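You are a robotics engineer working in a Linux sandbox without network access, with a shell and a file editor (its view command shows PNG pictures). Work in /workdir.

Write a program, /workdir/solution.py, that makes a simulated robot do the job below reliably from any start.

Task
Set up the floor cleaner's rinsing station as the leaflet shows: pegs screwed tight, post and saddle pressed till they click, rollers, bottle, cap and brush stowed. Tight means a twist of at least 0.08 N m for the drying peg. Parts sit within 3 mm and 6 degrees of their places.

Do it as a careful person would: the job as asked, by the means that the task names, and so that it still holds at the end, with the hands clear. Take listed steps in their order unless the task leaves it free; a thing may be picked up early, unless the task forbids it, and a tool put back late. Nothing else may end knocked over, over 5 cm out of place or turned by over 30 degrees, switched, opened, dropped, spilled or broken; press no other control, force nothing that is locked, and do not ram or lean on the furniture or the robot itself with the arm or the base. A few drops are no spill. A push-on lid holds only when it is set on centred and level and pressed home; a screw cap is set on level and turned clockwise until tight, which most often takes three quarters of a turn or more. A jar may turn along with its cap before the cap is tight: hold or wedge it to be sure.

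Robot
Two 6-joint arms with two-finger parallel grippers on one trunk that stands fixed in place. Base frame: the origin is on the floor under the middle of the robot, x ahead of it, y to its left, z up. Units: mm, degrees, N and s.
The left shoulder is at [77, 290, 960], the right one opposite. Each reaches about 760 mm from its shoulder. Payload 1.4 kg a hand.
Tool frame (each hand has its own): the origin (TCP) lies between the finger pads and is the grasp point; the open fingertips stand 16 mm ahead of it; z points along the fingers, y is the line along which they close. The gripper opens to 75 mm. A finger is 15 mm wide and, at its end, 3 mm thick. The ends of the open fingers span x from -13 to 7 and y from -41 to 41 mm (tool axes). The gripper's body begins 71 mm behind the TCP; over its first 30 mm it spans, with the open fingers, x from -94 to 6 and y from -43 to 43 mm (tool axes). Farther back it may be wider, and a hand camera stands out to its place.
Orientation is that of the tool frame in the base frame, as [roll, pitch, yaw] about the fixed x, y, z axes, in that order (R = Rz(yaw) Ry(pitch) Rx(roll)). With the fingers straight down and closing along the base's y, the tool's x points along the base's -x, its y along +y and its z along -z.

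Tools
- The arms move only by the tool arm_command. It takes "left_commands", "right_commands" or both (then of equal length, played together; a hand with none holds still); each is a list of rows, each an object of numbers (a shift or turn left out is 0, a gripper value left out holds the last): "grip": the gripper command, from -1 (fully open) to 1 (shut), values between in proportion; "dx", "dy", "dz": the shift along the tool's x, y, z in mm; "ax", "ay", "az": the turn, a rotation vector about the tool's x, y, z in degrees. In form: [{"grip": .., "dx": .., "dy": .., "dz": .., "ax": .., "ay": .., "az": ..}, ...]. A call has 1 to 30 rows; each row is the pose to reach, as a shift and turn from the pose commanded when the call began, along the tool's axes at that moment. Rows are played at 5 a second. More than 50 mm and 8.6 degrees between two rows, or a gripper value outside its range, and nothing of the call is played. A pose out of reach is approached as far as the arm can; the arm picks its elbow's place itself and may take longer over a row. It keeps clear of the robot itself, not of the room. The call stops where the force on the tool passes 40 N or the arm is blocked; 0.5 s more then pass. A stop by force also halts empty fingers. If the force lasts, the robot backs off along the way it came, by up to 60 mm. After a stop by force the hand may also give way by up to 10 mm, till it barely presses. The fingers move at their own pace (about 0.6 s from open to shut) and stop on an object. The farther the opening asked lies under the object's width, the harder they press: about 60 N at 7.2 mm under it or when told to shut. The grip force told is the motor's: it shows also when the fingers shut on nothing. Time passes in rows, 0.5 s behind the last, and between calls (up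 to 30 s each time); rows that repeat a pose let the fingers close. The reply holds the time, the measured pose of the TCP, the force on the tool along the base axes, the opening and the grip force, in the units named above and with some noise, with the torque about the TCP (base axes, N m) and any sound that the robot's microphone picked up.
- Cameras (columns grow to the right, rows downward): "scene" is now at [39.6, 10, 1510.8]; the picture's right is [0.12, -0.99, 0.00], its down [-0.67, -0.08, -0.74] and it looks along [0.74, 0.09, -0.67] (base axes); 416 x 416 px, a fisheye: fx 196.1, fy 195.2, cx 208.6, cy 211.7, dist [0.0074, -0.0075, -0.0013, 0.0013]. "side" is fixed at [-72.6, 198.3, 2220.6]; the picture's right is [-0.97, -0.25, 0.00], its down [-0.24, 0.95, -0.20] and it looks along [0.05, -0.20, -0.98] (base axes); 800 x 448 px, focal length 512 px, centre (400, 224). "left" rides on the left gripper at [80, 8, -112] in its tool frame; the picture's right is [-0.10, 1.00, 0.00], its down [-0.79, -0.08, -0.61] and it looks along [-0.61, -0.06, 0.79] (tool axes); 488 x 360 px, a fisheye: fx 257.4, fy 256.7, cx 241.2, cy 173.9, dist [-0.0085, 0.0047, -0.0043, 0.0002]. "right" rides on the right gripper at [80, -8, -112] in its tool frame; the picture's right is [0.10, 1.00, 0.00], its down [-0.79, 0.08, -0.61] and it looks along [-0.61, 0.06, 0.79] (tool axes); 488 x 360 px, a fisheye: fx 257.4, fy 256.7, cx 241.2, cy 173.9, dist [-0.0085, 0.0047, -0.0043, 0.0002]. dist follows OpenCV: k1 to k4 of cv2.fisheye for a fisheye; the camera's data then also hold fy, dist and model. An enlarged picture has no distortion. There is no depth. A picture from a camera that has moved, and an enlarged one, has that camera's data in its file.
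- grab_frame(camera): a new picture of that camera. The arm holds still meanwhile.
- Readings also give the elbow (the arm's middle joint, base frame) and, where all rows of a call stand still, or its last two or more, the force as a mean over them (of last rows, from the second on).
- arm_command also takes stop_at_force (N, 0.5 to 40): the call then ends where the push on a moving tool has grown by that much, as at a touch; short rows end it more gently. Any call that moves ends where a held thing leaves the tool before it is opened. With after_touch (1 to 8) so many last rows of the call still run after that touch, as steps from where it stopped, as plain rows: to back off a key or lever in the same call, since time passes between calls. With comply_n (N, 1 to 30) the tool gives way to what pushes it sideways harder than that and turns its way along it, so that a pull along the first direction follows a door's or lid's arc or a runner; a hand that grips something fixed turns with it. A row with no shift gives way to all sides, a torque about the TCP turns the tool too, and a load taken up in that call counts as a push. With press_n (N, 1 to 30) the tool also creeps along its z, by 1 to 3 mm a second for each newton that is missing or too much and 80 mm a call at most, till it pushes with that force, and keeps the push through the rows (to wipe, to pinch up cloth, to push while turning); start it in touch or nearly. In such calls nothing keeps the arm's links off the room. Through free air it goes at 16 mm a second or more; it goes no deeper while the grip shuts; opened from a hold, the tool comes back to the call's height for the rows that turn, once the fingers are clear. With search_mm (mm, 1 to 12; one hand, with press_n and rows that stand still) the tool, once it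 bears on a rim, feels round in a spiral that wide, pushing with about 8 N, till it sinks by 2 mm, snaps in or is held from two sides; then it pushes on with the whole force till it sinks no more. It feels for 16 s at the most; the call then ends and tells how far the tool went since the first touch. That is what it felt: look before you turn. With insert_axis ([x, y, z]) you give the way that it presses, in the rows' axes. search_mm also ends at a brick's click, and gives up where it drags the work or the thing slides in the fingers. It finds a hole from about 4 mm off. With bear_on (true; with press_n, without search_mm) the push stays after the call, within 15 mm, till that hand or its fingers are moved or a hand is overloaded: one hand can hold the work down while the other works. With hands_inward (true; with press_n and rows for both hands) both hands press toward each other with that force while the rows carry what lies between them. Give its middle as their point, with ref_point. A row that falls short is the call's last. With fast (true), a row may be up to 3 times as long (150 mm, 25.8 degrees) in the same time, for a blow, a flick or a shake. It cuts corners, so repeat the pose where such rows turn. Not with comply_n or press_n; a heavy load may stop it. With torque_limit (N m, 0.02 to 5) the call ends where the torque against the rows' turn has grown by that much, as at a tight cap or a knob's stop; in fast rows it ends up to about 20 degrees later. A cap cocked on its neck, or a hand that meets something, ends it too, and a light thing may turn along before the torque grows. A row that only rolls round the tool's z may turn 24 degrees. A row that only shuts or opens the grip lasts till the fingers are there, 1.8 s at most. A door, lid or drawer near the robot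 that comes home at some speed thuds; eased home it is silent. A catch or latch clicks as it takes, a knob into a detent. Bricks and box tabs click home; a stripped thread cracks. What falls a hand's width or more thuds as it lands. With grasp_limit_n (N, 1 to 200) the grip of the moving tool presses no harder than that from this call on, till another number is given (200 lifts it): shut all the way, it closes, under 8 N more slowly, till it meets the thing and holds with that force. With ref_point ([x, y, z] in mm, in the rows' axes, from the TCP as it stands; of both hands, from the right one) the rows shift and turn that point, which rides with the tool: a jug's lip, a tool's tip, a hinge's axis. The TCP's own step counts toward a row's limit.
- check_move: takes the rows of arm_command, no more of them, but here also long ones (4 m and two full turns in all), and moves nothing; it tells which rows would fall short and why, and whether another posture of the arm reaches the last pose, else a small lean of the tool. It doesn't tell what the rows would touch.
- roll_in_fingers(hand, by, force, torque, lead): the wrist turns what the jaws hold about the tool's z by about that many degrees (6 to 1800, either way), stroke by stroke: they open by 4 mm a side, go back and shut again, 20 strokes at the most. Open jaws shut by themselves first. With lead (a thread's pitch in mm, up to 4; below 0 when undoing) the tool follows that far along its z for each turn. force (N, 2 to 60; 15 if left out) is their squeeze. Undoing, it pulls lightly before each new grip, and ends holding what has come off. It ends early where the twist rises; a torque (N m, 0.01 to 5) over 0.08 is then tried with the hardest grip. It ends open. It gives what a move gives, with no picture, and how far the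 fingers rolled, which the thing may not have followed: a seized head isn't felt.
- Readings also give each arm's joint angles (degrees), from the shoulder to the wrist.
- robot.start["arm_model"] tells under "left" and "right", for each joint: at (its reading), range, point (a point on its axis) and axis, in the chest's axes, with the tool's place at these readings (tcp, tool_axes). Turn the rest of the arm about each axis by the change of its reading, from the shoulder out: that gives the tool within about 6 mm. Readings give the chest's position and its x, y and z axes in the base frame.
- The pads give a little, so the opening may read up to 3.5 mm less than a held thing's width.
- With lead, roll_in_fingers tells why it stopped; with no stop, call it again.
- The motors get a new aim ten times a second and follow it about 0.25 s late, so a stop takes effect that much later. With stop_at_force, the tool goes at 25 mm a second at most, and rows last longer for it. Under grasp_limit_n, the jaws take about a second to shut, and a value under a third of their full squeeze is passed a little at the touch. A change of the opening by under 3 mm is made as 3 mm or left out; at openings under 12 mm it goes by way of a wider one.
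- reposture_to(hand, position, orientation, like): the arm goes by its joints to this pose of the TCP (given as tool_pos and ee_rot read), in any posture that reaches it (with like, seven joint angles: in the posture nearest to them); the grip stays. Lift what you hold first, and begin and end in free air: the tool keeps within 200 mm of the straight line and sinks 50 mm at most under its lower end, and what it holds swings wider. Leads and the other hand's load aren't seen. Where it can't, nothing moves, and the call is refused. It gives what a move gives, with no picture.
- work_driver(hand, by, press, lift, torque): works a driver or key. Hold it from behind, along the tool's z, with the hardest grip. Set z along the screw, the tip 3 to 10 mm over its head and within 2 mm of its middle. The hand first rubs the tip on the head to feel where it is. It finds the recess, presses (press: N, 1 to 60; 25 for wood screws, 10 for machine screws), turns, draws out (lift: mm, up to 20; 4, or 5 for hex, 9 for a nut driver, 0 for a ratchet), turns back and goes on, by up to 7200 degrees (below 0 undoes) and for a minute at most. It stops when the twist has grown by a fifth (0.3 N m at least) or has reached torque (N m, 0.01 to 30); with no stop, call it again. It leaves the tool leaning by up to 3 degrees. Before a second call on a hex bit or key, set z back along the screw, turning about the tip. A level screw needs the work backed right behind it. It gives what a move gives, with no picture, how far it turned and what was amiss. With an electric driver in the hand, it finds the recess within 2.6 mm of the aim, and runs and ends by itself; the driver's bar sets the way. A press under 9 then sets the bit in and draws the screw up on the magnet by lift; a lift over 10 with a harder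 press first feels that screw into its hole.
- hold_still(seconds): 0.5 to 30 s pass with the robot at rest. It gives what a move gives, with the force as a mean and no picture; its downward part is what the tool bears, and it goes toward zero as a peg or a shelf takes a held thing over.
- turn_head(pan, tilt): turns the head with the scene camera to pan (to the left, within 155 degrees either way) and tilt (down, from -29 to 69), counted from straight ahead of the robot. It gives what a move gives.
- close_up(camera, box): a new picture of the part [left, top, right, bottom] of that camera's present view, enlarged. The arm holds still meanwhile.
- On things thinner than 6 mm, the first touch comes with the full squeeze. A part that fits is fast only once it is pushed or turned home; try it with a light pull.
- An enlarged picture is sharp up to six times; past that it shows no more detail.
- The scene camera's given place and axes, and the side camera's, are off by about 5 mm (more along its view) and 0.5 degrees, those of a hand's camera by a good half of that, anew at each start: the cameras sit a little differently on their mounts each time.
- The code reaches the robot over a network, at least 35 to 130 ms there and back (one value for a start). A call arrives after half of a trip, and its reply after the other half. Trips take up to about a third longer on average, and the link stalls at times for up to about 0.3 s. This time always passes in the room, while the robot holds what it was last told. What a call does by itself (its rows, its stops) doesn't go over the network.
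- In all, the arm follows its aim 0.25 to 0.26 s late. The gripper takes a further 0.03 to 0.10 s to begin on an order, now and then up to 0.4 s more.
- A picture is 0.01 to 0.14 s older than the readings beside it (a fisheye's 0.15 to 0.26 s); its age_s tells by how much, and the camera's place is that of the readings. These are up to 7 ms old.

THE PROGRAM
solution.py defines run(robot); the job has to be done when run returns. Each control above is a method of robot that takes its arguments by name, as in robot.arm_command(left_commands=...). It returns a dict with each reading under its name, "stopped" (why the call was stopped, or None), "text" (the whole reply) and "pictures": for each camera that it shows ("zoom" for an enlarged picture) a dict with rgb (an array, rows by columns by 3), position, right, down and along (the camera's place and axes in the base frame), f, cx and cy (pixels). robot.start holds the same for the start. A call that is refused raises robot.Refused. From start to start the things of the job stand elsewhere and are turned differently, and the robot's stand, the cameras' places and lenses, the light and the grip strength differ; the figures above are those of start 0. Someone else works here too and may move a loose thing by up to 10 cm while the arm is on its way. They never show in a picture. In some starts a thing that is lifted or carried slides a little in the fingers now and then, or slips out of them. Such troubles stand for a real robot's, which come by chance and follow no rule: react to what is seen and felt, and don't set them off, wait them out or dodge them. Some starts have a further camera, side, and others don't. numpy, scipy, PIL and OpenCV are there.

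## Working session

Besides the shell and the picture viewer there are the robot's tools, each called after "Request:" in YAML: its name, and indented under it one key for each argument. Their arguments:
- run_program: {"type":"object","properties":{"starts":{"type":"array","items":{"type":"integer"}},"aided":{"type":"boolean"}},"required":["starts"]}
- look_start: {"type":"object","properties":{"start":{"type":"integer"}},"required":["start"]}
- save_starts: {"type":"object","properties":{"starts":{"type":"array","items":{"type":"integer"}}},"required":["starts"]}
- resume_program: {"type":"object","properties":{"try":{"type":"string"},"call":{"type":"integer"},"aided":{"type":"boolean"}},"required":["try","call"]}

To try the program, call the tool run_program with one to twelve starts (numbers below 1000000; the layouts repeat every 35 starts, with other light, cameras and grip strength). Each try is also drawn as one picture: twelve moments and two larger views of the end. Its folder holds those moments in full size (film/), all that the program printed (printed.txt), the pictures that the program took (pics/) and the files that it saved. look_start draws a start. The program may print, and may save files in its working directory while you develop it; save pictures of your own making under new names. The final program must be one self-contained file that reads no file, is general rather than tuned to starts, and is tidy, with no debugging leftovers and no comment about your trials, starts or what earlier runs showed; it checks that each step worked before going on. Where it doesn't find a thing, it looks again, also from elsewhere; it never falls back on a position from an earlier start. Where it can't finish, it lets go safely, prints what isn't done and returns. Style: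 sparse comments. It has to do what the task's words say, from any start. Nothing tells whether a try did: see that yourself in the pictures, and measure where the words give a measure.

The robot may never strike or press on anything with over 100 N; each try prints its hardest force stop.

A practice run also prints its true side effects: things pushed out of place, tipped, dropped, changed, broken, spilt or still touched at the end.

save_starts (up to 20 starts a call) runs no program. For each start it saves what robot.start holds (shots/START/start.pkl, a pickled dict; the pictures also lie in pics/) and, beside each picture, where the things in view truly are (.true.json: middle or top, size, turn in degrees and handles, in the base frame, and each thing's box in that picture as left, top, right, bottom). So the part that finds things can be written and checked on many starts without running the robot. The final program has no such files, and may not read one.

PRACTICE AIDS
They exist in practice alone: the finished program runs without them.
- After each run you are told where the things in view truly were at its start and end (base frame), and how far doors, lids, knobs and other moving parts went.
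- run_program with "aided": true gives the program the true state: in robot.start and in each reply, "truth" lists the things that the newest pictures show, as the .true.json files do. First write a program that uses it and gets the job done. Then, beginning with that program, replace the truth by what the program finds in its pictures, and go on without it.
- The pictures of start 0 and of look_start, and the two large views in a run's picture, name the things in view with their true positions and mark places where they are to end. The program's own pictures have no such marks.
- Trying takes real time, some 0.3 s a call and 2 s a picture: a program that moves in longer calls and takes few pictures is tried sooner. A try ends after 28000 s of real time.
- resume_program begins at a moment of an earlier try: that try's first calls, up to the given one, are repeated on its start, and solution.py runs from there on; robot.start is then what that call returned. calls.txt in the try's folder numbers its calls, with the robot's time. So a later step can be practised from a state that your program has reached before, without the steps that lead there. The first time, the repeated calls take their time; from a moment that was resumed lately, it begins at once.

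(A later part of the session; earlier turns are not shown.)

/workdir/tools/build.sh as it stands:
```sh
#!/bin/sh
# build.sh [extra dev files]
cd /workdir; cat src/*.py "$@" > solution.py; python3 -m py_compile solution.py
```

```bash
cd /workdir && cat src/a_geom.py src/b_shape.py src/e_detect.py
```

```text
"""Sets up the floor cleaner's rinsing station. Lengths are in mm, angles in degrees."""
import collections
import contextlib
import functools
import itertools
import math

import cv2
import numpy as np
from scipy.spatial import ConvexHull
from scipy.spatial.transform import Rotation

X, Y, Z = np.eye(3)


# ---------------------------------------------------------------- geometry

def unit(v):
    v = np.asarray(v, float)
    return v / np.maximum(np.linalg.norm(v, axis=-1, keepdims=True), 1e-12)


def norm(v):
    return float(np.linalg.norm(v))


def rot(degrees):
    return Rotation.from_rotvec(np.array(degrees, float), degrees=True).as_matrix()


def rotvec(R):
    return Rotation.from_matrix(R[:3, :3]).as_rotvec(degrees=True)


def pose(p=(0, 0, 0), R=np.eye(3)):
    T = np.zeros(np.broadcast_shapes(np.shape(p)[:-1], R.shape[:-2]) + (4, 4))
    T[..., :3, 3], T[..., :3, :3], T[..., 3, 3] = p, R[..., :3, :3], 1
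    return T


def shift(x=0.0, y=0.0, z=0.0):
    return pose((x, y, z))


def turn(degrees):
    return pose(R=rot(degrees))


def inv(T):
    return np.linalg.inv(T)


def apply(T, points):
    placed = np.atleast_2d(points) @ np.swapaxes(T[..., :3, :3], -1, -2) + T[..., None, :3, 3]
    return placed[..., 0, :] if np.ndim(points) == 1 else placed


def heading(v):
    return math.degrees(math.atan2(v[1], v[0]))


def angle_between(a, b):
    return math.degrees(math.acos(np.clip(unit(a) @ unit(b), -1, 1)))


def nudged(T, step, pivot=None):
    """T shifted by step[:3] and turned by step[3:] (base axes) about a pivot."""
    pivot = T[:3, 3] if pivot is None else pivot
    R = rot(step[3:])
    return pose(pivot + R @ (T[:3, 3] - pivot) + step[:3], R @ T[:3, :3])


def gap(A, B, at=(0, 0, 0)):
    """The step from pose A to pose B, taken at a point of the moving frame."""
    return np.r_[apply(B, at) - apply(A, at), rotvec(B[:3, :3] @ A[:3, :3].T)]


def line(A, B, mm=10.0, degrees=4.0):
    step = gap(A, B)
    n = int(max(norm(step[:3]) / mm, norm(step[3:]) / degrees)) + 1
    return np.array([nudged(A, step * k / n) for k in range(1, n + 1)])


# ---------------------------------------------------------------- arm kinematics

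SIDE = {'left': 1, 'right': -1}
ARM_BASE = {hand: np.array([60.0, 300.0 * side, 960.0]) for hand, side in SIDE.items()}
SHOULDER, UPPER_ARM, WRIST_LINK = 20.0, 264.0, 74.0
FOREARM, FOREARM_BEND = math.hypot(245, 60), math.degrees(math.atan2(60, 245))
WRIST_IN_TOOL = np.array([-44.0, 0.0, -166.3])
DOWN = np.diag([-1.0, 1.0, -1.0])
JOINT_PLACES = ((0, 0, 0), (SHOULDER, 0, 0), (0, 0, UPPER_ARM), (245, 0, 60), (0, 0, -WRIST_LINK), (0, 0, 0))
JOINT_AXES = np.array([Z, Y, Y, Y, X, Z])
JOINT_ZERO = np.array([0.0, 0, 90, 90, 0, 0])
JOINT_MIN = np.array([-140.0, -88, 2, -88, -88, -118])
JOINT_MAX = np.array([140.0, 118, 175, 88, 88, 118])
JOINT_STIFFNESS = np.array([70.0, 66, 66, 21, 12, 12])  # N m per radian
JOINT_LAG = np.array([0.15, 0.3, 0.21, 0.18, 0.27, 0.22])


def arm_frames(hand, q):
    """Frames behind each of the six joints, then the tool's."""
    frames = [pose(ARM_BASE[hand])]
    for k, (place, axis) in enumerate(zip(JOINT_PLACES, JOINT_AXES)):
        frames.append(frames[-1] @ pose(place, rot((q[..., k, None] - JOINT_ZERO[k]) * axis)))
    return np.array(frames[1:] + [frames[-1] @ pose(R=DOWN) @ pose(-WRIST_IN_TOOL)])


def forward(hand, q):
    return arm_frames(hand, q)[-1]


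def yielding(hand, q, wrench):
    """How far the soft joints give way to a force and a torque on the tool."""
    frames = np.moveaxis(arm_frames(hand, q), 0, -3)
    axes = (frames[..., :6, :3, :3] * JOINT_AXES[:, None]).sum(-1)
    torques = np.cross(frames[..., 6:, :3, 3] - frames[..., :6, :3, 3], wrench[:3]) / 1000 + wrench[3:]
    return np.degrees((axes * torques).sum(-1) / JOINT_STIFFNESS)


def inverse(hand, T):
    """Elbow-up joint angles of tool poses. Out of reach, the elbow comes out straight."""
    x, y, z = (apply(T, WRIST_IN_TOOL) - ARM_BASE[hand]).T
    yaw = np.arctan2(y, x)
    rows = np.swapaxes((T[..., :3, :3] @ DOWN).T, 0, 1)
    ahead, aside = np.cos(yaw) * rows[0] + np.sin(yaw) * rows[1], np.cos(yaw) * rows[1] - np.sin(yaw) * rows[0]
    pitch = np.arctan2(ahead[2], rows[2][2])
    r, h = np.hypot(x, y) - SHOULDER + WRIST_LINK * np.sin(pitch), z + WRIST_LINK * np.cos(pitch)
    bend = np.arccos(np.clip((r * r + h * h - UPPER_ARM ** 2 - FOREARM ** 2) / (2 * UPPER_ARM * FOREARM), -1, 1))
    lift = np.arctan2(r, h) - np.arctan2(FOREARM * np.sin(bend), UPPER_ARM + FOREARM * np.cos(bend))
    elbow = bend + math.radians(FOREARM_BEND)
    return np.degrees([yaw, lift, elbow, pitch + math.pi - lift - elbow,
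                       -np.arcsin(np.clip(aside[2], -1, 1)), np.arctan2(aside[0], aside[1])]).T


def tool_pose(p, azimuth, lean=0.0):
    """Fingers down with the camera behind them as seen along the azimuth, then leant to point that way."""
    return pose(p, rot(Z * azimuth) @ rot(Y * -lean) @ DOWN)


# ---------------------------------------------------------------- shapes

class Solid:
    """A skin over rounded rectangles (x0, x1, y0, y1, corner radius, z). The last one may be a cavity's floor."""

    def __init__(self, sections, tint=None, steps=3):
        self.sections, self.tint, self.steps = np.array(sections, float), tint, steps

    def rings(self):
        angles = np.radians([90 * k + 90 * i / self.steps for k in range(4) for i in range(self.steps + 1)])
        rings = []
        for x0, x1, y0, y1, r, z in self.sections:
            corners = [(x1 - r, y1 - r), (x0 + r, y1 - r), (x0 + r, y0 + r), (x1 - r, y0 + r)]
            xy = np.repeat(corners, self.steps + 1, axis=0) + r * np.c_[np.cos(angles), np.sin(angles)]
            rings.append(np.c_[xy, np.full(len(xy), z)])
        first, last = (np.tile(ring.mean(0), (len(ring), 1)) for ring in (rings[0], rings[-1]))
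        return np.array([first] + rings + [last])

    def distance(self, points):
        def sideways(x0, x1, y0, y1, r, _):
            d = np.abs(points[:, :2] - ((x0 + x1) / 2, (y0 + y1) / 2)) - ((x1 - x0) / 2 - r, (y1 - y0) / 2 - r)
            return np.hypot(*np.maximum(d, 0).T) + np.minimum(d.max(1), 0) - r

        s, z = self.sections, points[:, 2]
        a, b = sideways(*s[np.argmax(s[:, 1] - s[:, 0])]), np.maximum(s[:, 5].min() - z, z - s[:, 5].max())
        outside = np.hypot(np.maximum(a, 0), np.maximum(b, 0)) + np.minimum(np.maximum(a, b), 0)
        return np.maximum(outside, np.minimum(-sideways(*s[-1]), z - s[-1, 5]))


def lathe(profile, tint=None, x=0, y=0):
    return Solid([(x - r, x + r, y - r, y + r, r, z) for r, z in profile], tint, 8)


def block(width, depth, radius, profile, tint=None, x=0, y=0):
    """A rounded rectangle swept along a profile of (inset, z)."""
    a, b = width / 2, depth / 2
    return Solid([(x - a + i, x + a - i, y - b + i, y + b - i, max(radius - i, 0.01), z) for i, z in profile], tint)


def box(x0, x1, y0, y1, z0, z1):
    return Solid([(x0, x1, y0, y1, 0.01, z) for z in (z0, z1)], steps=1)


class Shape:
    """A mesh of flat quadrangles, with the edges that a camera can see."""

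    def __init__(self, *solids):
        self.solids = solids
        quads, normals, tints, edges, flanks, creases = [], [], [], [], [], []
        for solid in solids:
            V = solid.rings()
            W = np.roll(V, -1, axis=1)
            Q = np.stack([V[:-1], W[:-1], W[1:], V[1:]], axis=2)
            N = np.cross(Q[:, :, 2] - Q[:, :, 0], Q[:, :, 3] - Q[:, :, 1])
            real = np.linalg.norm(N, axis=2).max(0) > 1e-6
            Q, N = Q[:, real], unit(N[:, real])
            quads.append(Q.reshape(-1, 4, 3))
            normals.append(N.reshape(-1, 3))
            tints += [solid.tint] * len(quads[-1])
            for ends, a, b, sharp in ((Q[1:, :, :2], N[:-1], N[1:], True),
                                      (Q[:, :, ::3], N, np.roll(N, 1, axis=1), False)):
                edges.append(ends.reshape(-1, 2, 3))
                flanks.append(np.stack([a, b], axis=2).reshape(-1, 2, 3))
                creases.append(((a * b).sum(2) < 0.88).ravel() & sharp)
        self.quads, self.normals, self.tints = np.vstack(quads), np.vstack(normals), np.array(tints)
        self.edges, self.flanks, self.creases = np.vstack(edges), np.vstack(flanks), np.hstack(creases)
        diagonals = self.quads[:, 2:] - self.quads[:, :2]
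        self.areas = np.linalg.norm(np.cross(diagonals[:, 0], diagonals[:, 1]), axis=1) / 2
        self.centres, self.area = self.quads.mean(1), self.areas.sum()
        self.radii = np.linalg.norm(self.quads - self.centres[:, None], axis=2).max(1)
        self.low, self.high = self.quads.min((0, 1)), self.quads.max((0, 1))
        self.middle, self.size = (self.low + self.high) / 2, norm(self.high - self.low)
        self.corners = np.array(list(itertools.product(*zip(self.low, self.high))))

    def distance(self, points):
        return np.min([solid.distance(points) for solid in self.solids], axis=0)

    @functools.cache
    def specks(self, count):
        """Points spread over the faces by area, with the numbers of their faces."""
        a, b, c, d = self.quads.transpose(1, 0, 2)
        n = np.arange(count) + 0.5
        k = np.searchsorted(np.cumsum(self.areas), n * self.area / count)
        u, v = (n * 0.754877666 % 1)[:, None], (n * 0.569840291 % 1)[:, None]
        near, far = (np.linalg.norm(side[k], axis=1, keepdims=True) for side in (b - a, c - d))
        v *= (near + far) / (near + np.sqrt(near ** 2 + v * (far ** 2 - near ** 2)))
        return (1 - v) * (a[k] + u * (b - a)[k]) + v * (d[k] + u * (c - d)[k]), k

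    def outposts(self):
        """A few points far from each other that stand for the whole shape."""
        points = np.vstack([self.quads[:, 0], self.specks(500)[0]])
        chosen, apart = [], np.linalg.norm(points - self.middle, axis=1) * 4
        for _ in range(48):
            chosen.append(points[np.argmax(apart)])
            apart = np.minimum(apart, np.linalg.norm(points - chosen[-1], axis=1))
        return np.array(chosen)

    def bulk(self):
        """The mean area of its silhouette, roughly."""
        return ConvexHull(self.quads.reshape(-1, 3)).area / 4

    def hides(self, eye, points):
        """Which points the shape hides from the eye, all given in the shape's frame."""
        hidden = np.zeros(len(points), bool)
        length = np.linalg.norm(points - eye, axis=1)
        rays = (points - eye) / length[:, None]
        slabs = (np.array([self.low, self.high]) - eye)[:, None] / np.where(rays == 0, 1e-9, rays)
        enter, leave = slabs.min(0).max(1), slabs.max(0).min(1)
        near = np.flatnonzero((enter <= leave) & (enter < length) & (leave > 0))
        if not len(near):
            return hidden
        height = ((self.centres - eye) * self.normals).sum(1)
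        front = np.flatnonzero(height < -1e-6)
        towards = self.centres[front] - eye
        cone = (towards ** 2).sum(1) - self.radii[front] ** 2
        i, j = np.nonzero(rays[near] @ towards.T > np.where(cone > 0, np.sqrt(np.abs(cone)), -np.inf))
        i, j = near[i], front[j]
        depth = height[j] / np.minimum((rays[i] * self.normals[j]).sum(1), -1e-9)
        before = depth < length[i] - 0.7
        i, j = i[before], j[before]
        spokes = self.quads[j] - (eye + rays[i] * depth[before, None])[:, None]
        inside = (np.cross(spokes, np.roll(spokes, -1, axis=1)) * self.normals[j, None]).sum(2) > -1e-9
        hidden[i[inside.all(1)]] = True
        return hidden

    def outline(self, eye, spacing):
        """Evenly spread places on the contours and creases, as edge numbers and fractions."""
        sight = eye - self.edges[:, 0]
        facing = (self.flanks * sight[:, None]).sum(2) > 0
        drawn = np.flatnonzero((facing[:, 0] != facing[:, 1]) | (facing[:, 0] & self.creases))
        along = self.edges[drawn, 1] - self.edges[drawn, 0]
        length = np.linalg.norm(np.cross(along, unit(sight[drawn])), axis=1)
        total = np.cumsum(length)
        marks = np.arange(spacing / 2, total[-1], spacing)
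        k = np.searchsorted(total, marks)
        return drawn[k], 1 - (total[k] - marks) / length[k]

    def on_edges(self, index, fraction):
        along = self.edges[index, 1] - self.edges[index, 0]
        return self.edges[index, 0] + along * fraction[:, None], unit(along)


# ---------------------------------------------------------------- finding things

# Means and spreads of warmth, greenness and brightness, as logarithms.
TINTS = {'wood': ((0.62, 0.05, 4.95), (0.08, 0.025, 0.3)), 'tray': ((-0.22, 0.0, 5.15), (0.06, 0.02, 0.3)),
         'grey': ((-0.03, -0.02, 4.55), (0.07, 0.02, 0.2)), 'dark': ((0.02, -0.02, 3.9), (0.1, 0.025, 0.3)),
         'pale': ((0.02, 0.005, 5.25), (0.08, 0.022, 0.3)), 'teal': ((-0.88, 0.41, 4.6), (0.2, 0.09, 0.3)),
         'blue': ((-0.88, 0.18, 5.0), (0.2, 0.05, 0.3)), 'orange': ((1.15, 0.04, 5.05), (0.2, 0.06, 0.3)),
         'yellow': ((1.0, 0.35, 4.8), (0.3, 0.1, 0.3))}
PATTERNS = {'pile': {'pale': 1, 'teal': 0.5}, 'label': {'blue': 1, 'pale': 0.55, 'teal': 0.55},
            'print': {'pale': 1, 'grey': 0.7, 'dark': 0.5, 'teal': 0.5}}
SHADES = [*TINTS, *PATTERNS, None]
WORKSPACE, TABLETOP = np.array([(0, -1000), (1300, 1000)]), np.array([800, 1200])
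BEARINGS = unit([(math.cos(2.4 * k), math.sin(2.4 * k), math.tan(math.asin((k + 0.5) / 120 - 1))) for k in range(240)])
STANDING = (3, 3, 0.4, 0.3, 0.3, 2)
LEANING = (6, 6, 6, 7, 7, 5)
HANDHELD = (3, 3, 3, 0.4, 0.4, 0.4)


def within(bounds, points):
    return ((points[..., :2] > bounds[0]) & (points[..., :2] < bounds[1])).all(-1)


def likeness(rgb, counted):
    """How well each pixel goes with each shade, under the light that best explains the counted pixels."""
    r, g, b = np.log(rgb.astype(np.float32) + 10).transpose(2, 0, 1)
    colours = np.dstack([r - b, g - (r + b) / 2, (r + g + b) / 3])

    def density(values):
        return np.array([(1 + (((values - mean) / spread) ** 2).sum(-1) / 6) ** -4.5 / spread.prod()
                         for mean, spread in np.float32(list(TINTS.values()))])

    lights = np.float32(np.mgrid[-0.3:0.31:0.04, -0.06:0.061:0.02, -0.6:0.61:0.15].reshape(3, -1).T)
    some = colours[counted][::1 + counted.sum() // 400]
    merit = np.log(density(some - lights[:, None]).sum(0) + 2).sum(1) - 10 * ((lights / (0.1, 0.03, 0.3)) ** 2).sum(1)
    shares = density(colours - lights[np.argmax(merit)])
    shares = dict(zip(TINTS, shares / (shares.sum(0) + 0.3)))
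    mixed = [sum(shares[tint] * weight for tint, weight in pattern.items()) for pattern in PATTERNS.values()]
    return np.array([*shares.values(), *mixed, np.full_like(r, 0.5)])


def find_tabletop(view):
    """The near right and the far left corner of the tabletop."""
    grid = np.dstack([*np.meshgrid(*(np.arange(*ends, 5.0) for ends in WORKSPACE.T), [TABLE])])
    wood = likeness(sample(view.rgb, view.project(grid)), within([(300, -500), (900, 500)], grid))[0]
    middle = grid.reshape(-1, 3)[np.argmax(cv2.blur(wood, TABLETOP // 5, borderType=cv2.BORDER_CONSTANT)), :2]
    return np.array([middle - TABLETOP / 2, middle + TABLETOP / 2])


@functools.cache
def aspect(shape, bearing):
    """A shape as seen from one side: its area, points on its faces with their shades, and points along its edges."""
    eye = shape.middle + 850 * BEARINGS[bearing]
    points, faces = shape.specks(700)
    weights = np.maximum((unit(eye - points) * shape.normals[faces]).sum(1), 0) * ~shape.hides(eye, points)
    k = np.searchsorted(np.cumsum(weights), (np.arange(96) + 0.5) / 96 * weights.sum())
    marks, tangents = shape.on_edges(*shape.outline(eye, shape.size / 70))
    j = np.flatnonzero(~shape.hides(eye, marks))
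    j = j[np.arange(128) * len(j) // 128]
    return (weights.mean() * shape.area / shape.bulk, np.float32(points[k]), [SHADES.index(tint) for tint in shape.tints[faces[k]]],
            np.float32(marks[j]), np.float32(marks[j] + tangents[j]))


class Evidence:
    """A view's colours, set against what the known things and the table would show."""

    def __init__(self, view, tabletop, limbs):
        self.view, self.tabletop, self.limbs = view, tabletop, [Body(limb.shape, Frame(limb.pose)) for limb in limbs]
        self.cell = max(2, round(2 * view.f / norm(view.spot(view.centre, TABLE) - self.eye)))
        rgb = cv2.resize(view.rgb, None, fx=1 / self.cell, fy=1 / self.cell, interpolation=cv2.INTER_AREA)
        self.pixels = (np.indices(rgb.shape[1::-1]).T + 0.5) * self.cell - 0.5
        self.table = within(tabletop, view.spot(self.pixels, TABLE))
        self.likeness = likeness(rgb, self.table)

    @property
    def eye(self):
        return self.view.frame.world[:3, 3]

    def cells(self, uv):
        u, v = np.moveaxis((uv + 0.5) / self.cell, -1, 0)
        return np.clip(v, 0, self.table.shape[0] - 1).astype(int), np.clip(u, 0, self.table.shape[1] - 1).astype(int)

    def given(self, things):
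        self.bodies, self.depth = self.limbs + things, np.full(self.table.shape, np.inf)
        self.known = np.where(self.table, self.likeness[0], self.likeness.max(0))
        for body in self.bodies:
            self.cover(body)
        return self

    def cover(self, body):
        points, faces = body.shape.specks(int(body.shape.area / 2))
        points = apply(body.pose, points)
        uv, depth = self.view.project(points), np.linalg.norm(points - self.eye, axis=1)
        v, u = self.cells(uv)
        k = np.flatnonzero(self.view.contains(uv, 0) & (depth < self.depth[v, u]))
        k = k[np.argsort(-depth[k])]
        shades = np.array([SHADES.index(tint) for tint in body.shape.tints])[faces[k]]
        self.depth[v[k], u[k]], self.known[v[k], u[k]] = depth[k], self.likeness[shades, v[k], u[k]]

    def score(self, shape, poses, blur):
        """For each pose: the share in view, the colour that it explains, and the nearness of its outline to edges."""
        bearings = np.argmax((apply(inv(poses), self.eye) - shape.middle) @ BEARINGS.T, axis=1)
        used, index = np.unique(bearings, return_inverse=True)
        area, points, shades, marks, ahead = (np.array(v)[index] for v in zip(*(aspect(shape, b) for b in used)))
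        P = np.float32(inv(self.view.frame.world) @ poses)
        points = apply(P, points)
        uv = self.view.pixels(points)
        v, u = self.cells(uv)
        seen = self.view.contains(uv, 0) & (np.linalg.norm(points, axis=2) < self.depth[v, u] + 4)
        gain = (seen * (self.likeness[shades, v, u] - np.maximum(self.known[v, u], 0.3))).mean(1) * area
        if not blur:
            return seen.mean(1), gain, 0
        uv = self.view.pixels(apply(P, marks))
        across = (self.view.pixels(apply(P, ahead)) - uv)[..., ::-1] * np.float32([1, -1])
        return seen.mean(1), gain, self.view.edge_score(uv, across, blur * self.cell // 2)

    def likely_pixels(self, shape, count, random):
        gain = self.likeness[[SHADES.index(tint) for tint in set(shape.tints) if tint]].max(0) - self.known
        width = max(1.0, np.median(shape.high - shape.low) / 8)
        weights = (cv2.GaussianBlur(np.maximum(gain, 0), (0, 0), width) * self.table).ravel().astype(float) ** 3 + 1e-12
        return self.pixels.reshape(-1, 2)[random.choice(len(weights), count, p=weights / weights.sum())]


class Relief:
    """The height of the table and of what is known to stand on it."""
    CELL = 3

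    def __init__(self, things, shrink=1):
        self.heights = np.full((WORKSPACE[1] - WORKSPACE[0]) // self.CELL, TABLE, np.float32)
        for thing in things:
            points = apply(thing.pose, thing.shape.specks(int(thing.shape.area / 2))[0])
            np.maximum.at(self.heights, self.cells(points), points[:, 2])
        self.heights = cv2.erode(cv2.dilate(self.heights, np.ones((3, 3))), np.ones((shrink, shrink)))

    def cells(self, points):
        cells = np.clip((points[..., :2] - WORKSPACE[0]) / self.CELL, 0, np.subtract(self.heights.shape, 1))
        return tuple(np.moveaxis(cells.astype(int), -1, 0))

    def clearance(self, shape, poses):
        points = apply(poses, shape.outposts)
        return (points[..., 2] - self.heights[self.cells(points)]).min(-1)


def guesses(kind, sights, things, askew):
    """Poses that fit the pictures roughly and differ from each other, best first."""
    random, shape, first = np.random.default_rng(0), kind.shape, sights[0]
    relief = Relief([thing for thing in things if thing.kind not in (SOCKET, LEAFLET) and kind.grips], 1 if askew else 5)

    def landed(middles, R):
        poses = pose(middles - R @ shape.middle, R)
        rays = middles - first.eye
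        poses[:, :3, 3] -= rays * (relief.clearance(shape, poses) / np.minimum(rays[:, 2], -1))[:, None]
        return poses

    def merit(poses, blur):
        scores = [sight.score(shape, poses, blur) for sight in sights]
        total = sum(gain + 2 * edges for _, gain, edges in scores) / len(sights)
        return total - 0.01 * np.abs(relief.clearance(shape, poses)) - ~within(first.tabletop, apply(poses, shape.middle))

    chains = []
    for rest in kind.rests:
        count = 1200 if kind.round and abs(rest[2, 2]) > 0.5 and not askew else 4000
        yaws = random.uniform(0, 360, (count, 1)) * (count > 1200)
        R = rot(random.normal(size=(count, 3)) * (22, 22, 0) * askew) @ rot(yaws * Z) @ rest[:3, :3]
        poses = landed(first.view.spot(first.likely_pixels(shape, count, random), TABLE + 30), R)
        poses = landed(apply(poses, shape.middle), R)
        chains.append(poses[np.argsort(-merit(poses, 0))[:count // 40]])
    poses = np.vstack(chains)
    for stride, keep in ((10, 1), (7, 1), (5, 0.7), (4, 0.7), (3, 0.7), (2, 1), (1.5, 1), (1, 1)):
        steps = random.normal(size=(16, len(poses), 6)) * stride * max(0.6, shape.size / 250)
        steps[0] = 0
        steps = steps.reshape(-1, 6) * np.r_[1, 1, 0, np.array([askew, askew, 1]) * 150 / shape.size]
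        tries = np.tile(poses, (16, 1, 1))
        tries = landed(apply(tries, shape.middle) + steps[:, :3], rot(steps[:, 3:]) @ tries[:, :3, :3])
        merits = merit(tries, 8 if stride > 5 else 4 if stride > 2 else 2).reshape(16, -1)
        order = np.argsort(-merits.max(0))[:int(keep * len(poses))]
        poses = tries.reshape(16, -1, 4, 4)[merits.argmax(0)[order], order]
    chosen = []
    for T in poses:
        if all(kind.difference(T, other) > 4 + shape.size / 40 for other in chosen):
            chosen.append(T)
    return chosen[:8]


Match = collections.namedtuple('Match', 'merit seen colour support pose')


def appraise(kind, T, sights, spread):
    """Fits a thing to the pictures, of which the last is the head's. Its merit is how much of them it explains."""
    thing, shape = Thing(kind, T), kind.shape
    hands = [sight.view.frame.loosen(HANDHELD) for sight in sights[:-1]]
    fit = Fit([thing.frame.loosen(spread, shape.middle)] + hands)
    support = fit.add(thing, [(sight.view, sight.bodies) for sight in sights], roam=bool(hands))
    seen, gain = np.mean([sight.score(shape, thing.pose[None], 0)[:2] for sight in sights], axis=(0, 2))
    length = sum(trace.length for trace in fit.traces) / len(sights) / (3 * shape.size + 4 * math.sqrt(shape.bulk))
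    for frame in hands:
        frame.local = frame.prior
    return Match(gain + 2 * (support - 0.25) * math.sqrt(length), seen, gain / max(seen, 0.2), support, thing.pose)


def find(kind, sights, things, hints=()):
    """The best match for a thing of this kind in what the known things leave unexplained."""
    sights = [sight.given(things) for sight in sights]
    matches = [appraise(kind, T, sights, STANDING) for T in [*guesses(kind, sights, things, False), *hints]]
    best = max(matches, key=lambda match: match.merit)
    if kind.grips and (len(sights) > 1 or best.support < 0.48):
        matches = [appraise(kind, T, sights, LEANING) for T in [*guesses(kind, sights, things, True), best.pose]]
        best = max([best] + [match for match in matches if match.merit > best.merit + 0.1], key=lambda match: match.merit)
    return best
```

```bash
cd /workdir && cat src/d_vision.py; cat exp/dev.py exp/t2.py tools/sum.sh
```

```text
# ---------------------------------------------------------------- fitting shapes to pictures

REACH, FINE = 16, 4  # how far edges are sought from an outline, and the cells per pixel of that search


class Frame:
    """A pose that may ride on another."""

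    def __init__(self, local, parent=None):
        self.local, self.parent = local, parent
        self.prior = self.pivot = self.covariance = None

    @property
    def world(self):
        return self.parent.world @ self.local if self.parent else self.local

    def chain(self):
        return [self] + (self.parent.chain() if self.parent else [])

    def attach(self, parent):
        self.local, self.parent = inv(parent.world) @ self.world if parent else self.world, parent

    def loosen(self, spread, pivot=(0, 0, 0)):
        """Readies the frame for a fit. The spread counts along the parent's axes, about a point of its own."""
        self.prior, self.pivot = self.local, pivot
        self.covariance = spread if np.ndim(spread) == 2 else np.diag(np.square(spread))
        return self

    def motion(self, points):
        """How world points that ride on this frame move with its six values."""
        axes = self.parent.world[:3, :3] if self.parent else np.eye(3)
        arm = points - apply(self.world, self.pivot)
        swing = np.cross(axes.T, arm[:, None]).transpose(0, 2, 1) * (math.pi / 180)
        return np.concatenate([np.broadcast_to(axes, swing.shape), swing], axis=2)


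def camera_pose(picture):
    axes = np.array([picture['right'], picture['down'], picture['along']], float).T
    return pose(picture['position'], Rotation.from_matrix(axes).as_matrix())


def sample(image, uv):
    uv = np.asarray(uv, np.float32)
    return cv2.remap(image, uv[..., 0], uv[..., 1], cv2.INTER_LINEAR, borderMode=cv2.BORDER_REPLICATE)


def joined(tiles, camera, f, span):
    """Pictures taken from one place, redrawn as one picture along the camera's axes."""
    extent = np.rint(np.multiply(span, f)).astype(int)
    rays = np.dstack([*np.meshgrid(*(np.arange(n) + 0.5 - n / 2 for n in extent)), np.full(extent[::-1], f)])
    total, weights = 0.0, 1e-9
    for tile in tiles:
        p = rays @ (camera[:3, :3].T @ camera_pose(tile)[:3, :3])
        uv = p[..., :2] / np.maximum(p[..., 2:], 1) * tile['f'] + (tile['cx'], tile['cy'])
        inset = np.minimum(uv, tile['rgb'].shape[1::-1] - uv).min(2, keepdims=True)
        weight = np.maximum(inset, 0) + 1e-3 * np.exp(np.minimum(inset, 0) / 8)
        total, weights = total + weight * sample(np.ascontiguousarray(tile['rgb']), uv - 0.5), weights + weight
    return {'rgb': np.rint(total / weights).astype(np.uint8), 'f': f, 'cx': extent[0] / 2, 'cy': extent[1] / 2}


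class View:
    """An undistorted picture and the frame of its camera."""
    DIRECTIONS = 8

    def __init__(self, picture, frame):
        self.rgb, self.f, self.frame = np.ascontiguousarray(picture['rgb']), float(picture['f']), frame
        self.centre = np.array([picture['cx'], picture['cy']], float) - 0.5
        self.extent = np.array(self.rgb.shape[1::-1])
        self.tone = cv2.GaussianBlur(np.sqrt(self.rgb.astype(np.float32) + 12) * 16, (0, 0), 0.9)
        gx, gy = (cv2.Sobel(self.tone, cv2.CV_32F, *order, scale=1 / 8) for order in ((1, 0), (0, 1)))
        mean = np.full((1, 3), 1 / 3, np.float32)
        xx, yy, xy = (cv2.GaussianBlur(cv2.transform(v, mean), (3, 3), 0) for v in (gx * gx, gy * gy, gx * gy))
        self.slope = np.dstack([xx - yy, 2 * xy])
        self.grain = max(0.25, float(np.percentile(np.sqrt(xx + yy)[::4, ::4], 35)))
        self.maps = {}

    def project(self, points):
        return self.pixels(apply(inv(self.frame.world), points))

    def pixels(self, p):
        return p[..., :2] / np.maximum(p[..., 2:], 1e-3) * self.f + self.centre.astype(p.dtype)

    def spot(self, uv, height):
        """Where the rays of pixels come down to a height."""
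        C = self.frame.world
        rays = (uv - self.centre) / self.f @ C[:3, :2].T + C[:3, 2]
        return C[:3, 3] + rays * (height - C[2, 3]) / np.minimum(rays[..., 2:], -1e-3)

    def contains(self, uv, border=4):
        return ((uv > border) & (uv < self.extent - 1 - border)).all(-1)

    def edge_map(self, cell):
        """Nearness to an edge, for each direction of edge, on a grid of so many pixels."""
        if cell not in self.maps:
            power, twice = cv2.cartToPolar(self.slope[..., 0], self.slope[..., 1])
            size = np.sqrt(power)
            crest = size / (cv2.dilate(size, np.ones((3, 3))) + 1e-6)
            strength = crest ** 2 * np.maximum(size - self.grain, 0) / (size + 2 * self.grain)
            layers = []
            for k in range(self.DIRECTIONS):
                off = np.abs(twice * (self.DIRECTIONS / (2 * math.pi)) - k)
                layer = strength * np.clip(1.5 - np.minimum(off, self.DIRECTIONS - off) * 1.2, 0, 1)
                layer = cv2.dilate(layer, np.ones((cell + 1, cell + 1)))[::cell, ::cell]
                layers.append(cv2.GaussianBlur(layer, (0, 0), 0.8))
            layers = np.array(layers)
            self.maps[cell] = np.pad(layers - 0.8 * layers.mean(0), ((0, 0), (1, 1), (1, 1)))
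        return self.maps[cell]

    def edge_score(self, uv, across, cell):
        """Mean nearness to edges of like direction, for many placings of an outline."""
        layers = self.edge_map(cell)
        k = np.rint(np.arctan2(across[..., 1], across[..., 0]) * self.DIRECTIONS / math.pi).astype(int)
        u = np.clip(uv[..., 0] / cell + 1.5, 0, layers.shape[2] - 1).astype(int)
        v = np.clip(uv[..., 1] / cell + 1.5, 0, layers.shape[1] - 1).astype(int)
        return layers[k % self.DIRECTIONS, v, u].mean(-1)

    def edges_near(self, uv, across, reach):
        """Offsets and strengths of the edges that cross short lines through the given pixels."""
        t = np.arange(-reach - 2, reach + 3)
        line = uv[:, None] + t[:, None] * across[:, None]
        side = across[:, None, ::-1] * (1, -1)
        profile = sum(sample(self.tone, line + s * side) for s in (-2, 0, 2)) / 3
        g = np.sqrt(((profile[:, 2:] - profile[:, :-2]) ** 2).mean(2)) / 2
        a, b, c = g[:, :-2], g[:, 1:-1], g[:, 2:]
        slope = unit(sample(self.slope, line[:, 2:-2]))
        twice = np.c_[across[:, 0] ** 2 - across[:, 1] ** 2, 2 * across[:, 0] * across[:, 1]]
        peak = (b > a) & (b >= c) & ((slope * twice[:, None]).sum(2) > 0.6)
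        offset = t[2:-2] + np.clip((a - c) / np.minimum(2 * (a - 2 * b + c), -1e-6), -0.5, 0.5)
        return offset, peak * np.maximum(b - 1.2 * self.grain, 0) / (b + 3 * self.grain)


class Camera:
    def __init__(self, robot, name, picture, parent=None):
        self.robot, self.name = robot, name
        self.f, self.centre = picture['f'], np.array([picture['cx'], picture['cy']])
        self.extent = np.array(picture['rgb'].shape[1::-1])
        self.frame = Frame(camera_pose(picture))
        self.frame.attach(parent)

    def enlarge(self, middle, half):
        """A close-up of a square of the picture plane one unit ahead of the fisheye."""
        rays = middle + half * np.array(list(itertools.product((-1, 0, 1), repeat=2)))
        pixels = unit(rays) * np.arctan(np.linalg.norm(rays, axis=1, keepdims=True)) * self.f + self.centre
        u, v = pixels.reshape(3, 3, 2).transpose(2, 0, 1)
        low = np.clip([u[0].max(), v[:, 0].max()], 0, self.extent - 24)
        high = np.clip([u[2].min(), v[:, 2].min()], low + 24, self.extent)
        return self.robot.close_up(camera=self.name, box=[round(float(c)) for c in (*low, *high)])['pictures']['zoom']

    def mosaic(self, columns=4, rows=2, pitch=0.48):
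        """One wide, sharp view joined from a grid of close-ups."""
        cells = list(itertools.product(range(columns), range(rows)))
        tiles = [self.enlarge((np.add(cell, 0.5) - (columns / 2, rows / 2)) * pitch, 0.55 * pitch) for cell in cells]
        return View(joined(tiles, self.frame.world, self.extent.min() / pitch, (columns * pitch, rows * pitch)), self.frame)

    def view(self, points, margin=15):
        p = apply(inv(self.frame.world), points)
        depth = np.maximum(p[:, 2:], 40)
        rays = np.clip(p[:, :2] / depth, (-1.1, -0.8), (1.1, 0.7))
        low, high = rays.min(0), rays.max(0)
        return View(self.enlarge((low + high) / 2, max((high - low).max() / 2 + margin / depth.mean(), 0.14)), self.frame)


class Body:
    def __init__(self, shape, frame):
        self.shape, self.frame = shape, frame

    @property
    def pose(self):
        return self.frame.world

    @property
    def middle(self):
        return apply(self.pose, self.shape.middle)

    @property
    def corners(self):
        return apply(self.pose, self.shape.corners)


class Thing(Body):
    def __init__(self, kind, T=None):
        super().__init__(kind.shape, Frame(T))
        self.kind, self.fast = kind, False


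def unhidden(eye, points, bodies):
    seen = np.ones(len(points), bool)
    for body in bodies:
        back = inv(body.pose)
        seen[seen] = ~body.shape.hides(apply(back, eye), apply(back, points[seen]))
    return seen


class Trace:
    """The visible edges of one body in one view."""

    def __init__(self, view, body, blockers):
        self.view, self.body, self.blockers = view, body, [body] + [b for b in blockers if b is not body]
        self.support = 0.0
        self.draw()

    def draw(self):
        T, eye, shape = self.body.pose, self.view.frame.world[:3, 3], self.body.shape
        spacing = 2.5 * norm(self.body.middle - eye) / self.view.f
        index, fraction = shape.outline(apply(inv(T), eye), spacing)
        points, tangents = shape.on_edges(index, fraction)
        k = np.flatnonzero(self.view.contains(self.view.project(apply(T, points))))
        stride = 1 + len(k) // 1600
        k = k[::stride]
        k = k[unhidden(eye, apply(T, points[k]), self.blockers)]
        self.points, self.tangents, self.length = points[k], tangents[k], len(k) * stride * spacing

    def pixels(self):
        return self.view.project(apply(self.body.pose, self.points))

    def directions(self):
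        ahead = self.view.project(apply(self.body.pose, self.points + 0.1 * self.tangents))
        return unit(ahead - self.pixels())[:, ::-1] * (1, -1)

    def jacobian(self, frames):
        C, points = self.view.frame.world, apply(self.body.pose, self.points)
        p = apply(inv(C), points)
        lens = (C[:3, :2].T - (p[:, :2] / p[:, 2:])[:, :, None] * C[:3, 2]) * (self.view.f / p[:, 2, None, None])
        J = np.zeros((len(points), 2, 6 * len(frames)))
        carriers, holders = self.body.frame.chain(), self.view.frame.chain()
        for k, frame in enumerate(frames):
            sign = (frame in carriers) - (frame in holders)
            if sign:
                J[:, :, 6 * k:6 * k + 6] = sign * lens @ frame.motion(points)
        self.scale = self.view.f / p[:, 2]
        return J

    def seek(self, frames):
        """For each point: how it moves across its edge, the edges found along that line, and its weight."""
        across, J = self.directions(), self.jacobian(frames)
        tolerance = np.hypot(0.6, 0.2 * self.scale)[:, None]
        offsets, strengths = self.view.edges_near(self.pixels(), across, REACH)
        cells = np.clip(np.rint(offsets / tolerance * FINE).astype(int) + REACH * FINE, 0, 2 * REACH * FINE)
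        edges = np.zeros((len(cells), 2 * REACH * FINE + 1), np.float32)
        np.add.at(edges, (np.nonzero(strengths)[0], cells[strengths > 0]), strengths[strengths > 0])
        edges[:, [0, -1]] = 0
        return (J * across[:, :, None]).sum(1) / tolerance, edges, np.full(len(cells), min(0.25, 50 / len(cells)))


class Fit:
    """Moves frames until the outlines of bodies lie on the edges in the views."""

    def __init__(self, frames):
        self.frames, self.traces = list(frames), []
        self.stiffness = np.zeros((6 * len(self.frames),) * 2)
        for k, frame in enumerate(self.frames):
            self.stiffness[6 * k:6 * k + 6, 6 * k:6 * k + 6] = inv(frame.covariance)
        self.information, self.cost, self.random = self.stiffness, 0.0, np.random.default_rng(0)

    def strain(self):
        return np.concatenate([gap(f.prior, f.local, f.pivot) for f in self.frames])

    def step(self, values):
        for frame, v in zip(self.frames, values.reshape(-1, 6)):
            frame.local = nudged(frame.local, v, apply(frame.local, frame.pivot))

    def spread(self, frame):
        k = 6 * self.frames.index(frame)
        return inv(self.information)[k:k + 6, k:k + 6]

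    def support(self, body):
        """The share of a body's outline that lies on edges, over all the views that should show it."""
        traces = [(trace.support, len(trace.points) ** 0.5) for trace in self.traces if trace.body is body]
        return sum(s * n for s, n in traces) / max(sum(n for _, n in traces), 1)

    def root(self, doubt):
        """Turns unit noise into likely steps, with what was seen so far trusted that many times less."""
        return inv(np.linalg.cholesky(self.stiffness + (self.information - self.stiffness) / doubt)).T

    def search(self, traces):
        """A coarse, annealed random search over all that is still uncertain."""
        root, outlines = self.root(10), []
        for trace in traces:
            few = slice(None, None, max(1, len(trace.points) * len(traces) // 240))
            outlines.append((trace.view, trace.pixels()[few].astype(np.float32), trace.directions()[few],
                             (trace.jacobian(self.frames)[few].reshape(-1, len(root)) @ root).astype(np.float32)))
        moves = np.vstack([outline[3] for outline in outlines])
        sizes, modes = np.linalg.svd(moves * math.sqrt(2 / len(moves)), full_matrices=False)[1:]
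        if sizes[0] < 2:
            return
        sizes, modes = sizes[sizes > 1], modes[sizes > 1]
        tries = self.random.normal(size=(int(np.clip(120 * sizes[0], 500, 4000)), len(sizes))) * 1.2
        for cell in [c for c in (16, 8, 8, 4, 4) if c < sizes[0] * 0.8] + [2, 2]:
            tries[-1] = 0
            steps = (tries @ modes).astype(np.float32)
            score = sum(view.edge_score(uv + (steps @ J.T).reshape(len(steps), -1, 2), across, cell) * len(J)
                        for view, uv, across, J in outlines) / len(moves)
            best = tries[np.argsort(0.003 * (tries ** 2).sum(1) - score)[:40]]
            jitter = self.random.normal(size=(600, len(sizes))) * np.minimum(0.5, 0.5 * cell / sizes)
            tries = np.vstack([best, np.tile(best, (15, 1)) + jitter])
        self.step(root @ modes.T @ best[0])

    def settle(self, doubts=()):
        """Slides the outlines on to the edges, from where they are and from scattered starts, and keeps the best."""
        rates, edges, weights = (np.concatenate(v) for v in zip(*(trace.seek(self.frames) for trace in self.traces)))
        n, strain, rates = rates.shape[1], self.strain(), rates.astype(np.float32)
        products = (rates[:, :, None].astype(float) * rates[:, None]).reshape(len(rates), -1)
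        steps = np.vstack([np.zeros(n), -strain] + [self.random.normal(size=(8, n)) @ self.root(d).T for d in doubts])
        places = np.linspace(-REACH, REACH, edges.shape[1], dtype=np.float32)
        for blur, rounds in ((2.2, 3), (1.5, 2), (1.0, 4)):
            bell = np.exp(-0.5 * (places[np.abs(places) < 3.5 * blur] / blur) ** 2)[None]
            mass, moment = (cv2.filter2D(v, -1, bell, borderType=cv2.BORDER_CONSTANT) for v in (edges, edges * places))
            for k in range(rounds + (blur == 1)):
                offsets = np.clip(steps.astype(np.float32) @ rates.T, -REACH, REACH)
                cells = np.rint((offsets + REACH) * FINE).astype(int) + len(places) * np.arange(len(rates))
                near = mass.take(cells)
                if k < rounds:
                    share = weights / (near + 0.15)
                    H = self.stiffness + ((share * near) @ products).reshape(-1, n, n)
                    g = (share * (moment.take(cells) - near * offsets)) @ rates - (steps + strain) @ self.stiffness
                    steps = steps + 1.3 * np.linalg.solve(H, g[..., None])[..., 0]
        costs = 0.5 * ((steps + strain) @ self.stiffness * (steps + strain)).sum(1) - np.log1p(near / 0.15) @ weights
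        best = np.argmin(costs)
        self.step(steps[best])
        self.information, self.cost = H[best], costs[best]
        ends = np.cumsum([len(trace.points) for trace in self.traces])
        for trace, found in zip(self.traces, np.split(near[best], ends)):
            trace.support = float((found / (found + 0.15)).mean())

    def add(self, body, sights, roam=True):
        """Takes in a body as seen in several views, each given with the bodies that may hide it."""
        traces = [trace for view, blockers in sights if len((trace := Trace(view, body, blockers)).points) > 25]
        if traces and roam:
            self.search(traces)
        for trace in traces:
            trace.draw()
        self.traces += [trace for trace in traces if len(trace.points) > 25]
        if self.traces:
            self.settle((30, 200, 1500))
        return self.support(body)

# ---- development harness
import pickle,time,os
np.set_printoptions(precision=2,suppress=True,linewidth=200)
_out=open('dev.txt','w');say=print
def print(*a):say(*a,file=_out,flush=True)
KINDS={k.name.split()[-1]:k for k in (TRAY,FOOT,TROUGH,PLATE,PEG,POST,SADDLE,ROLLER,BOTTLE,CAP,BRUSH)}
def true_thing(t):
    k=KINDS.get(t['name'].split()[-1])
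    if k:
        R=rot(Z*t['yaw'])@rot(X*t['tilt']);return Thing(k,pose(np.array(t['centre'])-R@(Z*t['size'][2]/2),R))
class Spy:
    def __init__(s,robot):s.r=robot;s.start=robot.start;s.Refused=robot.Refused;s.n=0;s.t=0;s.truth=None;s.world={};s.collect=False;s.keys=set(robot.start)|{'taken','left_mean force','right_mean force','stops so far'}
    def __getattr__(s,name):
        def f(**k):
            r=getattr(s.r,name)(**k);s.n+=1;s.t=r.get('time_s',s.t);s.last=r
            if r.get('pictures') and r.get('truth'):s.truth=r['truth']
            if s.collect:s.world.update({(t['name'],tuple(t['centre'])):t for t in r.get('truth') or ()})
            for key in r:
                if 'heard' in key or (key not in s.keys and 'times;' not in key and 'allow' not in key and 'stopped' not in key):print(f'   [{s.n}] {key}:',str(r[key])[:200]);s.keys.add(key)
            if r.get('stopped'):print(f'   [{s.n}] STOPPED',r['stopped'])
            return r
        return f
_View=View.__init__
def _v(self,picture,frame):_View(self,picture,frame);self.picture={k:picture[k] for k in('f','cx','cy')}
View.__init__=_v
LOOKS=[]
def pack(v):return dict(v.picture,jpg=cv2.imencode('.jpg',v.rgb[...,::-1],[cv2.IMWRITE_JPEG_QUALITY,97,cv2.IMWRITE_JPEG_SAMPLING_FACTOR,0x111111])[1],cam=v.frame.world)
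_look=Job.look
def look(self,arm,part,spreads,hosts=(),*a,**k):
    t0=time.process_time();b=part.frame.local;tool=arm.tool;hb=[h.frame.local for h in hosts]
    state=dict(things=[(t.kind.name,t.pose,'held' if t is arm.held else t.frame.parent is not None) for t in self.things],part=self.things.index(part),hosts=[self.things.index(h) for h in hosts],spreads=spreads,hand=arm.hand,
        arms=[{k:getattr(x,k) for k in('hand','errors','covariance','base','end','q','opening','studied','goal')}|{'mount':x.camera.frame.local} for x in self.arms])
    ok=_look(self,arm,part,spreads,hosts,*a,**k);fit,views=self.last_fit
    d=gap(b,part.frame.local,part.shape.middle);e=gap(tool,arm.tool)
    print(f' look{len(LOOKS)} [{self.robot.n}] t{self.robot.t:.0f} {arm.hand[0]} {part.kind.name.split()[-1]}{"*" if part is arm.held else ""} {"ok" if ok else "NO"}',' '.join(f'{t.body.kind.name.split()[-1][:2]}{"S" if t.view.frame is self.scene.frame else "H" if t.view.frame is arm.camera.frame else "W"}{t.support*100:.0f}' for t in fit.traces),
      'd',d.round(1).tolist(),'arm',e[:3].round(1).tolist(),'%.1f'%norm(e[3:]),'host',[round(norm(gap(x,h.frame.local)[:3]),1) for x,h in zip(hb,hosts)],'cpu%.1f'%(time.process_time()-t0))
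    LOOKS.append(dict(state,views=[dict(pack(v),uv=[t.pixels().astype('f4') for t in fit.traces if t.view is v]) for v in views],truth=self.robot.truth))
    return ok
Job.look=look
def save():pickle.dump(LOOKS,open('looks.pkl','wb'))

FINDS=[]
def fmt(m):return '/'.join('%.0f'%(100*x) for x in (m.merit,m.colour,m.support,m.seen))
def terr(robot,kind,T):
    c=[x for x in map(true_thing,robot.world.values()) if x and (x.kind is kind or kind.name=='station' and x.kind is FOOT)]
    return min([norm(x.middle-apply(T,x.shape.middle)) for x in c],default=-1)
_find=find
def find(kind,sights,things,hints=()):
    t0=time.process_time();m=_find(kind,sights,things,hints)
    for s in sights:
        if not hasattr(s,'packed'):s.packed=dict(pack(s.view),limbs=[(l.shape.solids[0].sections.copy(),l.pose) for l in s.limbs])
    print(f' find{len(FINDS)} [{SPY.n}]',len(sights),kind.name,fmt(m),apply(m.pose,kind.shape.middle).round(),m.pose[:3,2],'err %.0f'%terr(SPY,kind,m.pose),'cpu%.0f'%(time.process_time()-t0))
    FINDS.append(dict(kind=kind.name,sights=[s.packed for s in sights],cams=[s.view.frame.world for s in sights],top=sights[0].tabletop,things=[(t.kind.name,t.pose) for t in things],hints=hints,match=tuple(m),truth=list(SPY.world.values()),call=SPY.n))
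    return m
_appraise=appraise;_confirm=Job.confirm;_survey=Job.survey;NOTES=[]
def appraise(*a):
    global LASTM;LASTM=_appraise(*a);return LASTM
def confirm(self,thing,overview):
    ok=_confirm(self,thing,overview);NOTES.append(thing.kind.name.split()[-1][:3]+' '+fmt(LASTM))
    if not ok:print('  survey: GONE',NOTES[-1],thing.middle.round(),'err %.0f'%terr(SPY,thing.kind,thing.pose))
    return ok
def survey(self):
    t0=time.process_time();NOTES.clear();_survey(self);print(' confirm',' '.join(NOTES),'cpu%.0f'%(time.process_time()-t0))
Job.confirm=confirm;Job.survey=survey
_mosaic=Camera.mosaic
def mosaic(self):
    SPY.world={};SPY.collect=True;v=_mosaic(self);SPY.collect=False;return v
Camera.mosaic=mosaic
def verdict():
    ts=[t for t in map(true_thing,SPY.world.values()) if t];foot=[t for t in ts if t.kind is FOOT]
    if not foot:return
    P={0:np.zeros(3)};out=[]
    for s,(k,h,p) in STEPS.items():
        P[s]=P[h]+p;c=apply(foot[0].pose,P[s]+k.shape.middle);t=min([t for t in ts if t.kind is k],key=lambda t:norm(t.middle-c),default=None)
        out.append('%.1f/%.0f'%(norm(t.middle-c),angle_between(t.pose[:3,2],Z)) if t else '-')
    print('VERDICT',*out,'t%.0f'%SPY.t,'cpu%.0f'%time.process_time())
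_run=run
def run(robot):
    global SPY;SPY=Spy(robot)
    try:_run(SPY)
    except Exception:
        import traceback;print(traceback.format_exc())
    finally:save();pickle.dump(FINDS,open('finds.pkl','wb'));verdict()
#!/bin/sh
for d in /workdir/runs/$1_start*; do echo "== $(basename $d)"; awk '/^STEP/{s=$2} /Looking again|VERDICT|DROP|survey:| NO |heard: *[^ s]|Traceback|Error|Not done/{print s": "$0}' $d/dev.txt | cut -c1-${2:-150}; done
```

```bash
cd /workdir && tools/build.sh exp/dev.py exp/t2.py && ls runs | tail -15; df -h /workdir | tail -1; grep -rn "out of reach" runs/016_start1[459]/dev.txt | head -5 | cut -c1-400
```

```text
015_start10
015_start11
015_start12
016_start13
016_start14
016_start15
016_start16
016_start17
016_start18
016_start19
016_start45
016_start46
016_start47
017_start0
017_start1
/dev/vda        252G  4.0G   78G   5% /
runs/016_start14/dev.txt:191:   [797] right hand out of reach, approached as far as the arm can: row 5 (row 5: the arm would meet the robot's body; short by 12.0 mm and 0.0 degrees)
runs/016_start15/dev.txt:76:   [206] right hand out of reach, approached as far as the arm can: row 7 (row 7: the arm would meet the robot's body; short by 6.0 mm and 1.0 degrees)
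runs/016_start19/dev.txt:177:   [703] right hand out of reach, approached as far as the arm can: row 1 (row 1: the arm would meet the robot's body; short by 3.0 mm and 0.0 degrees)
```

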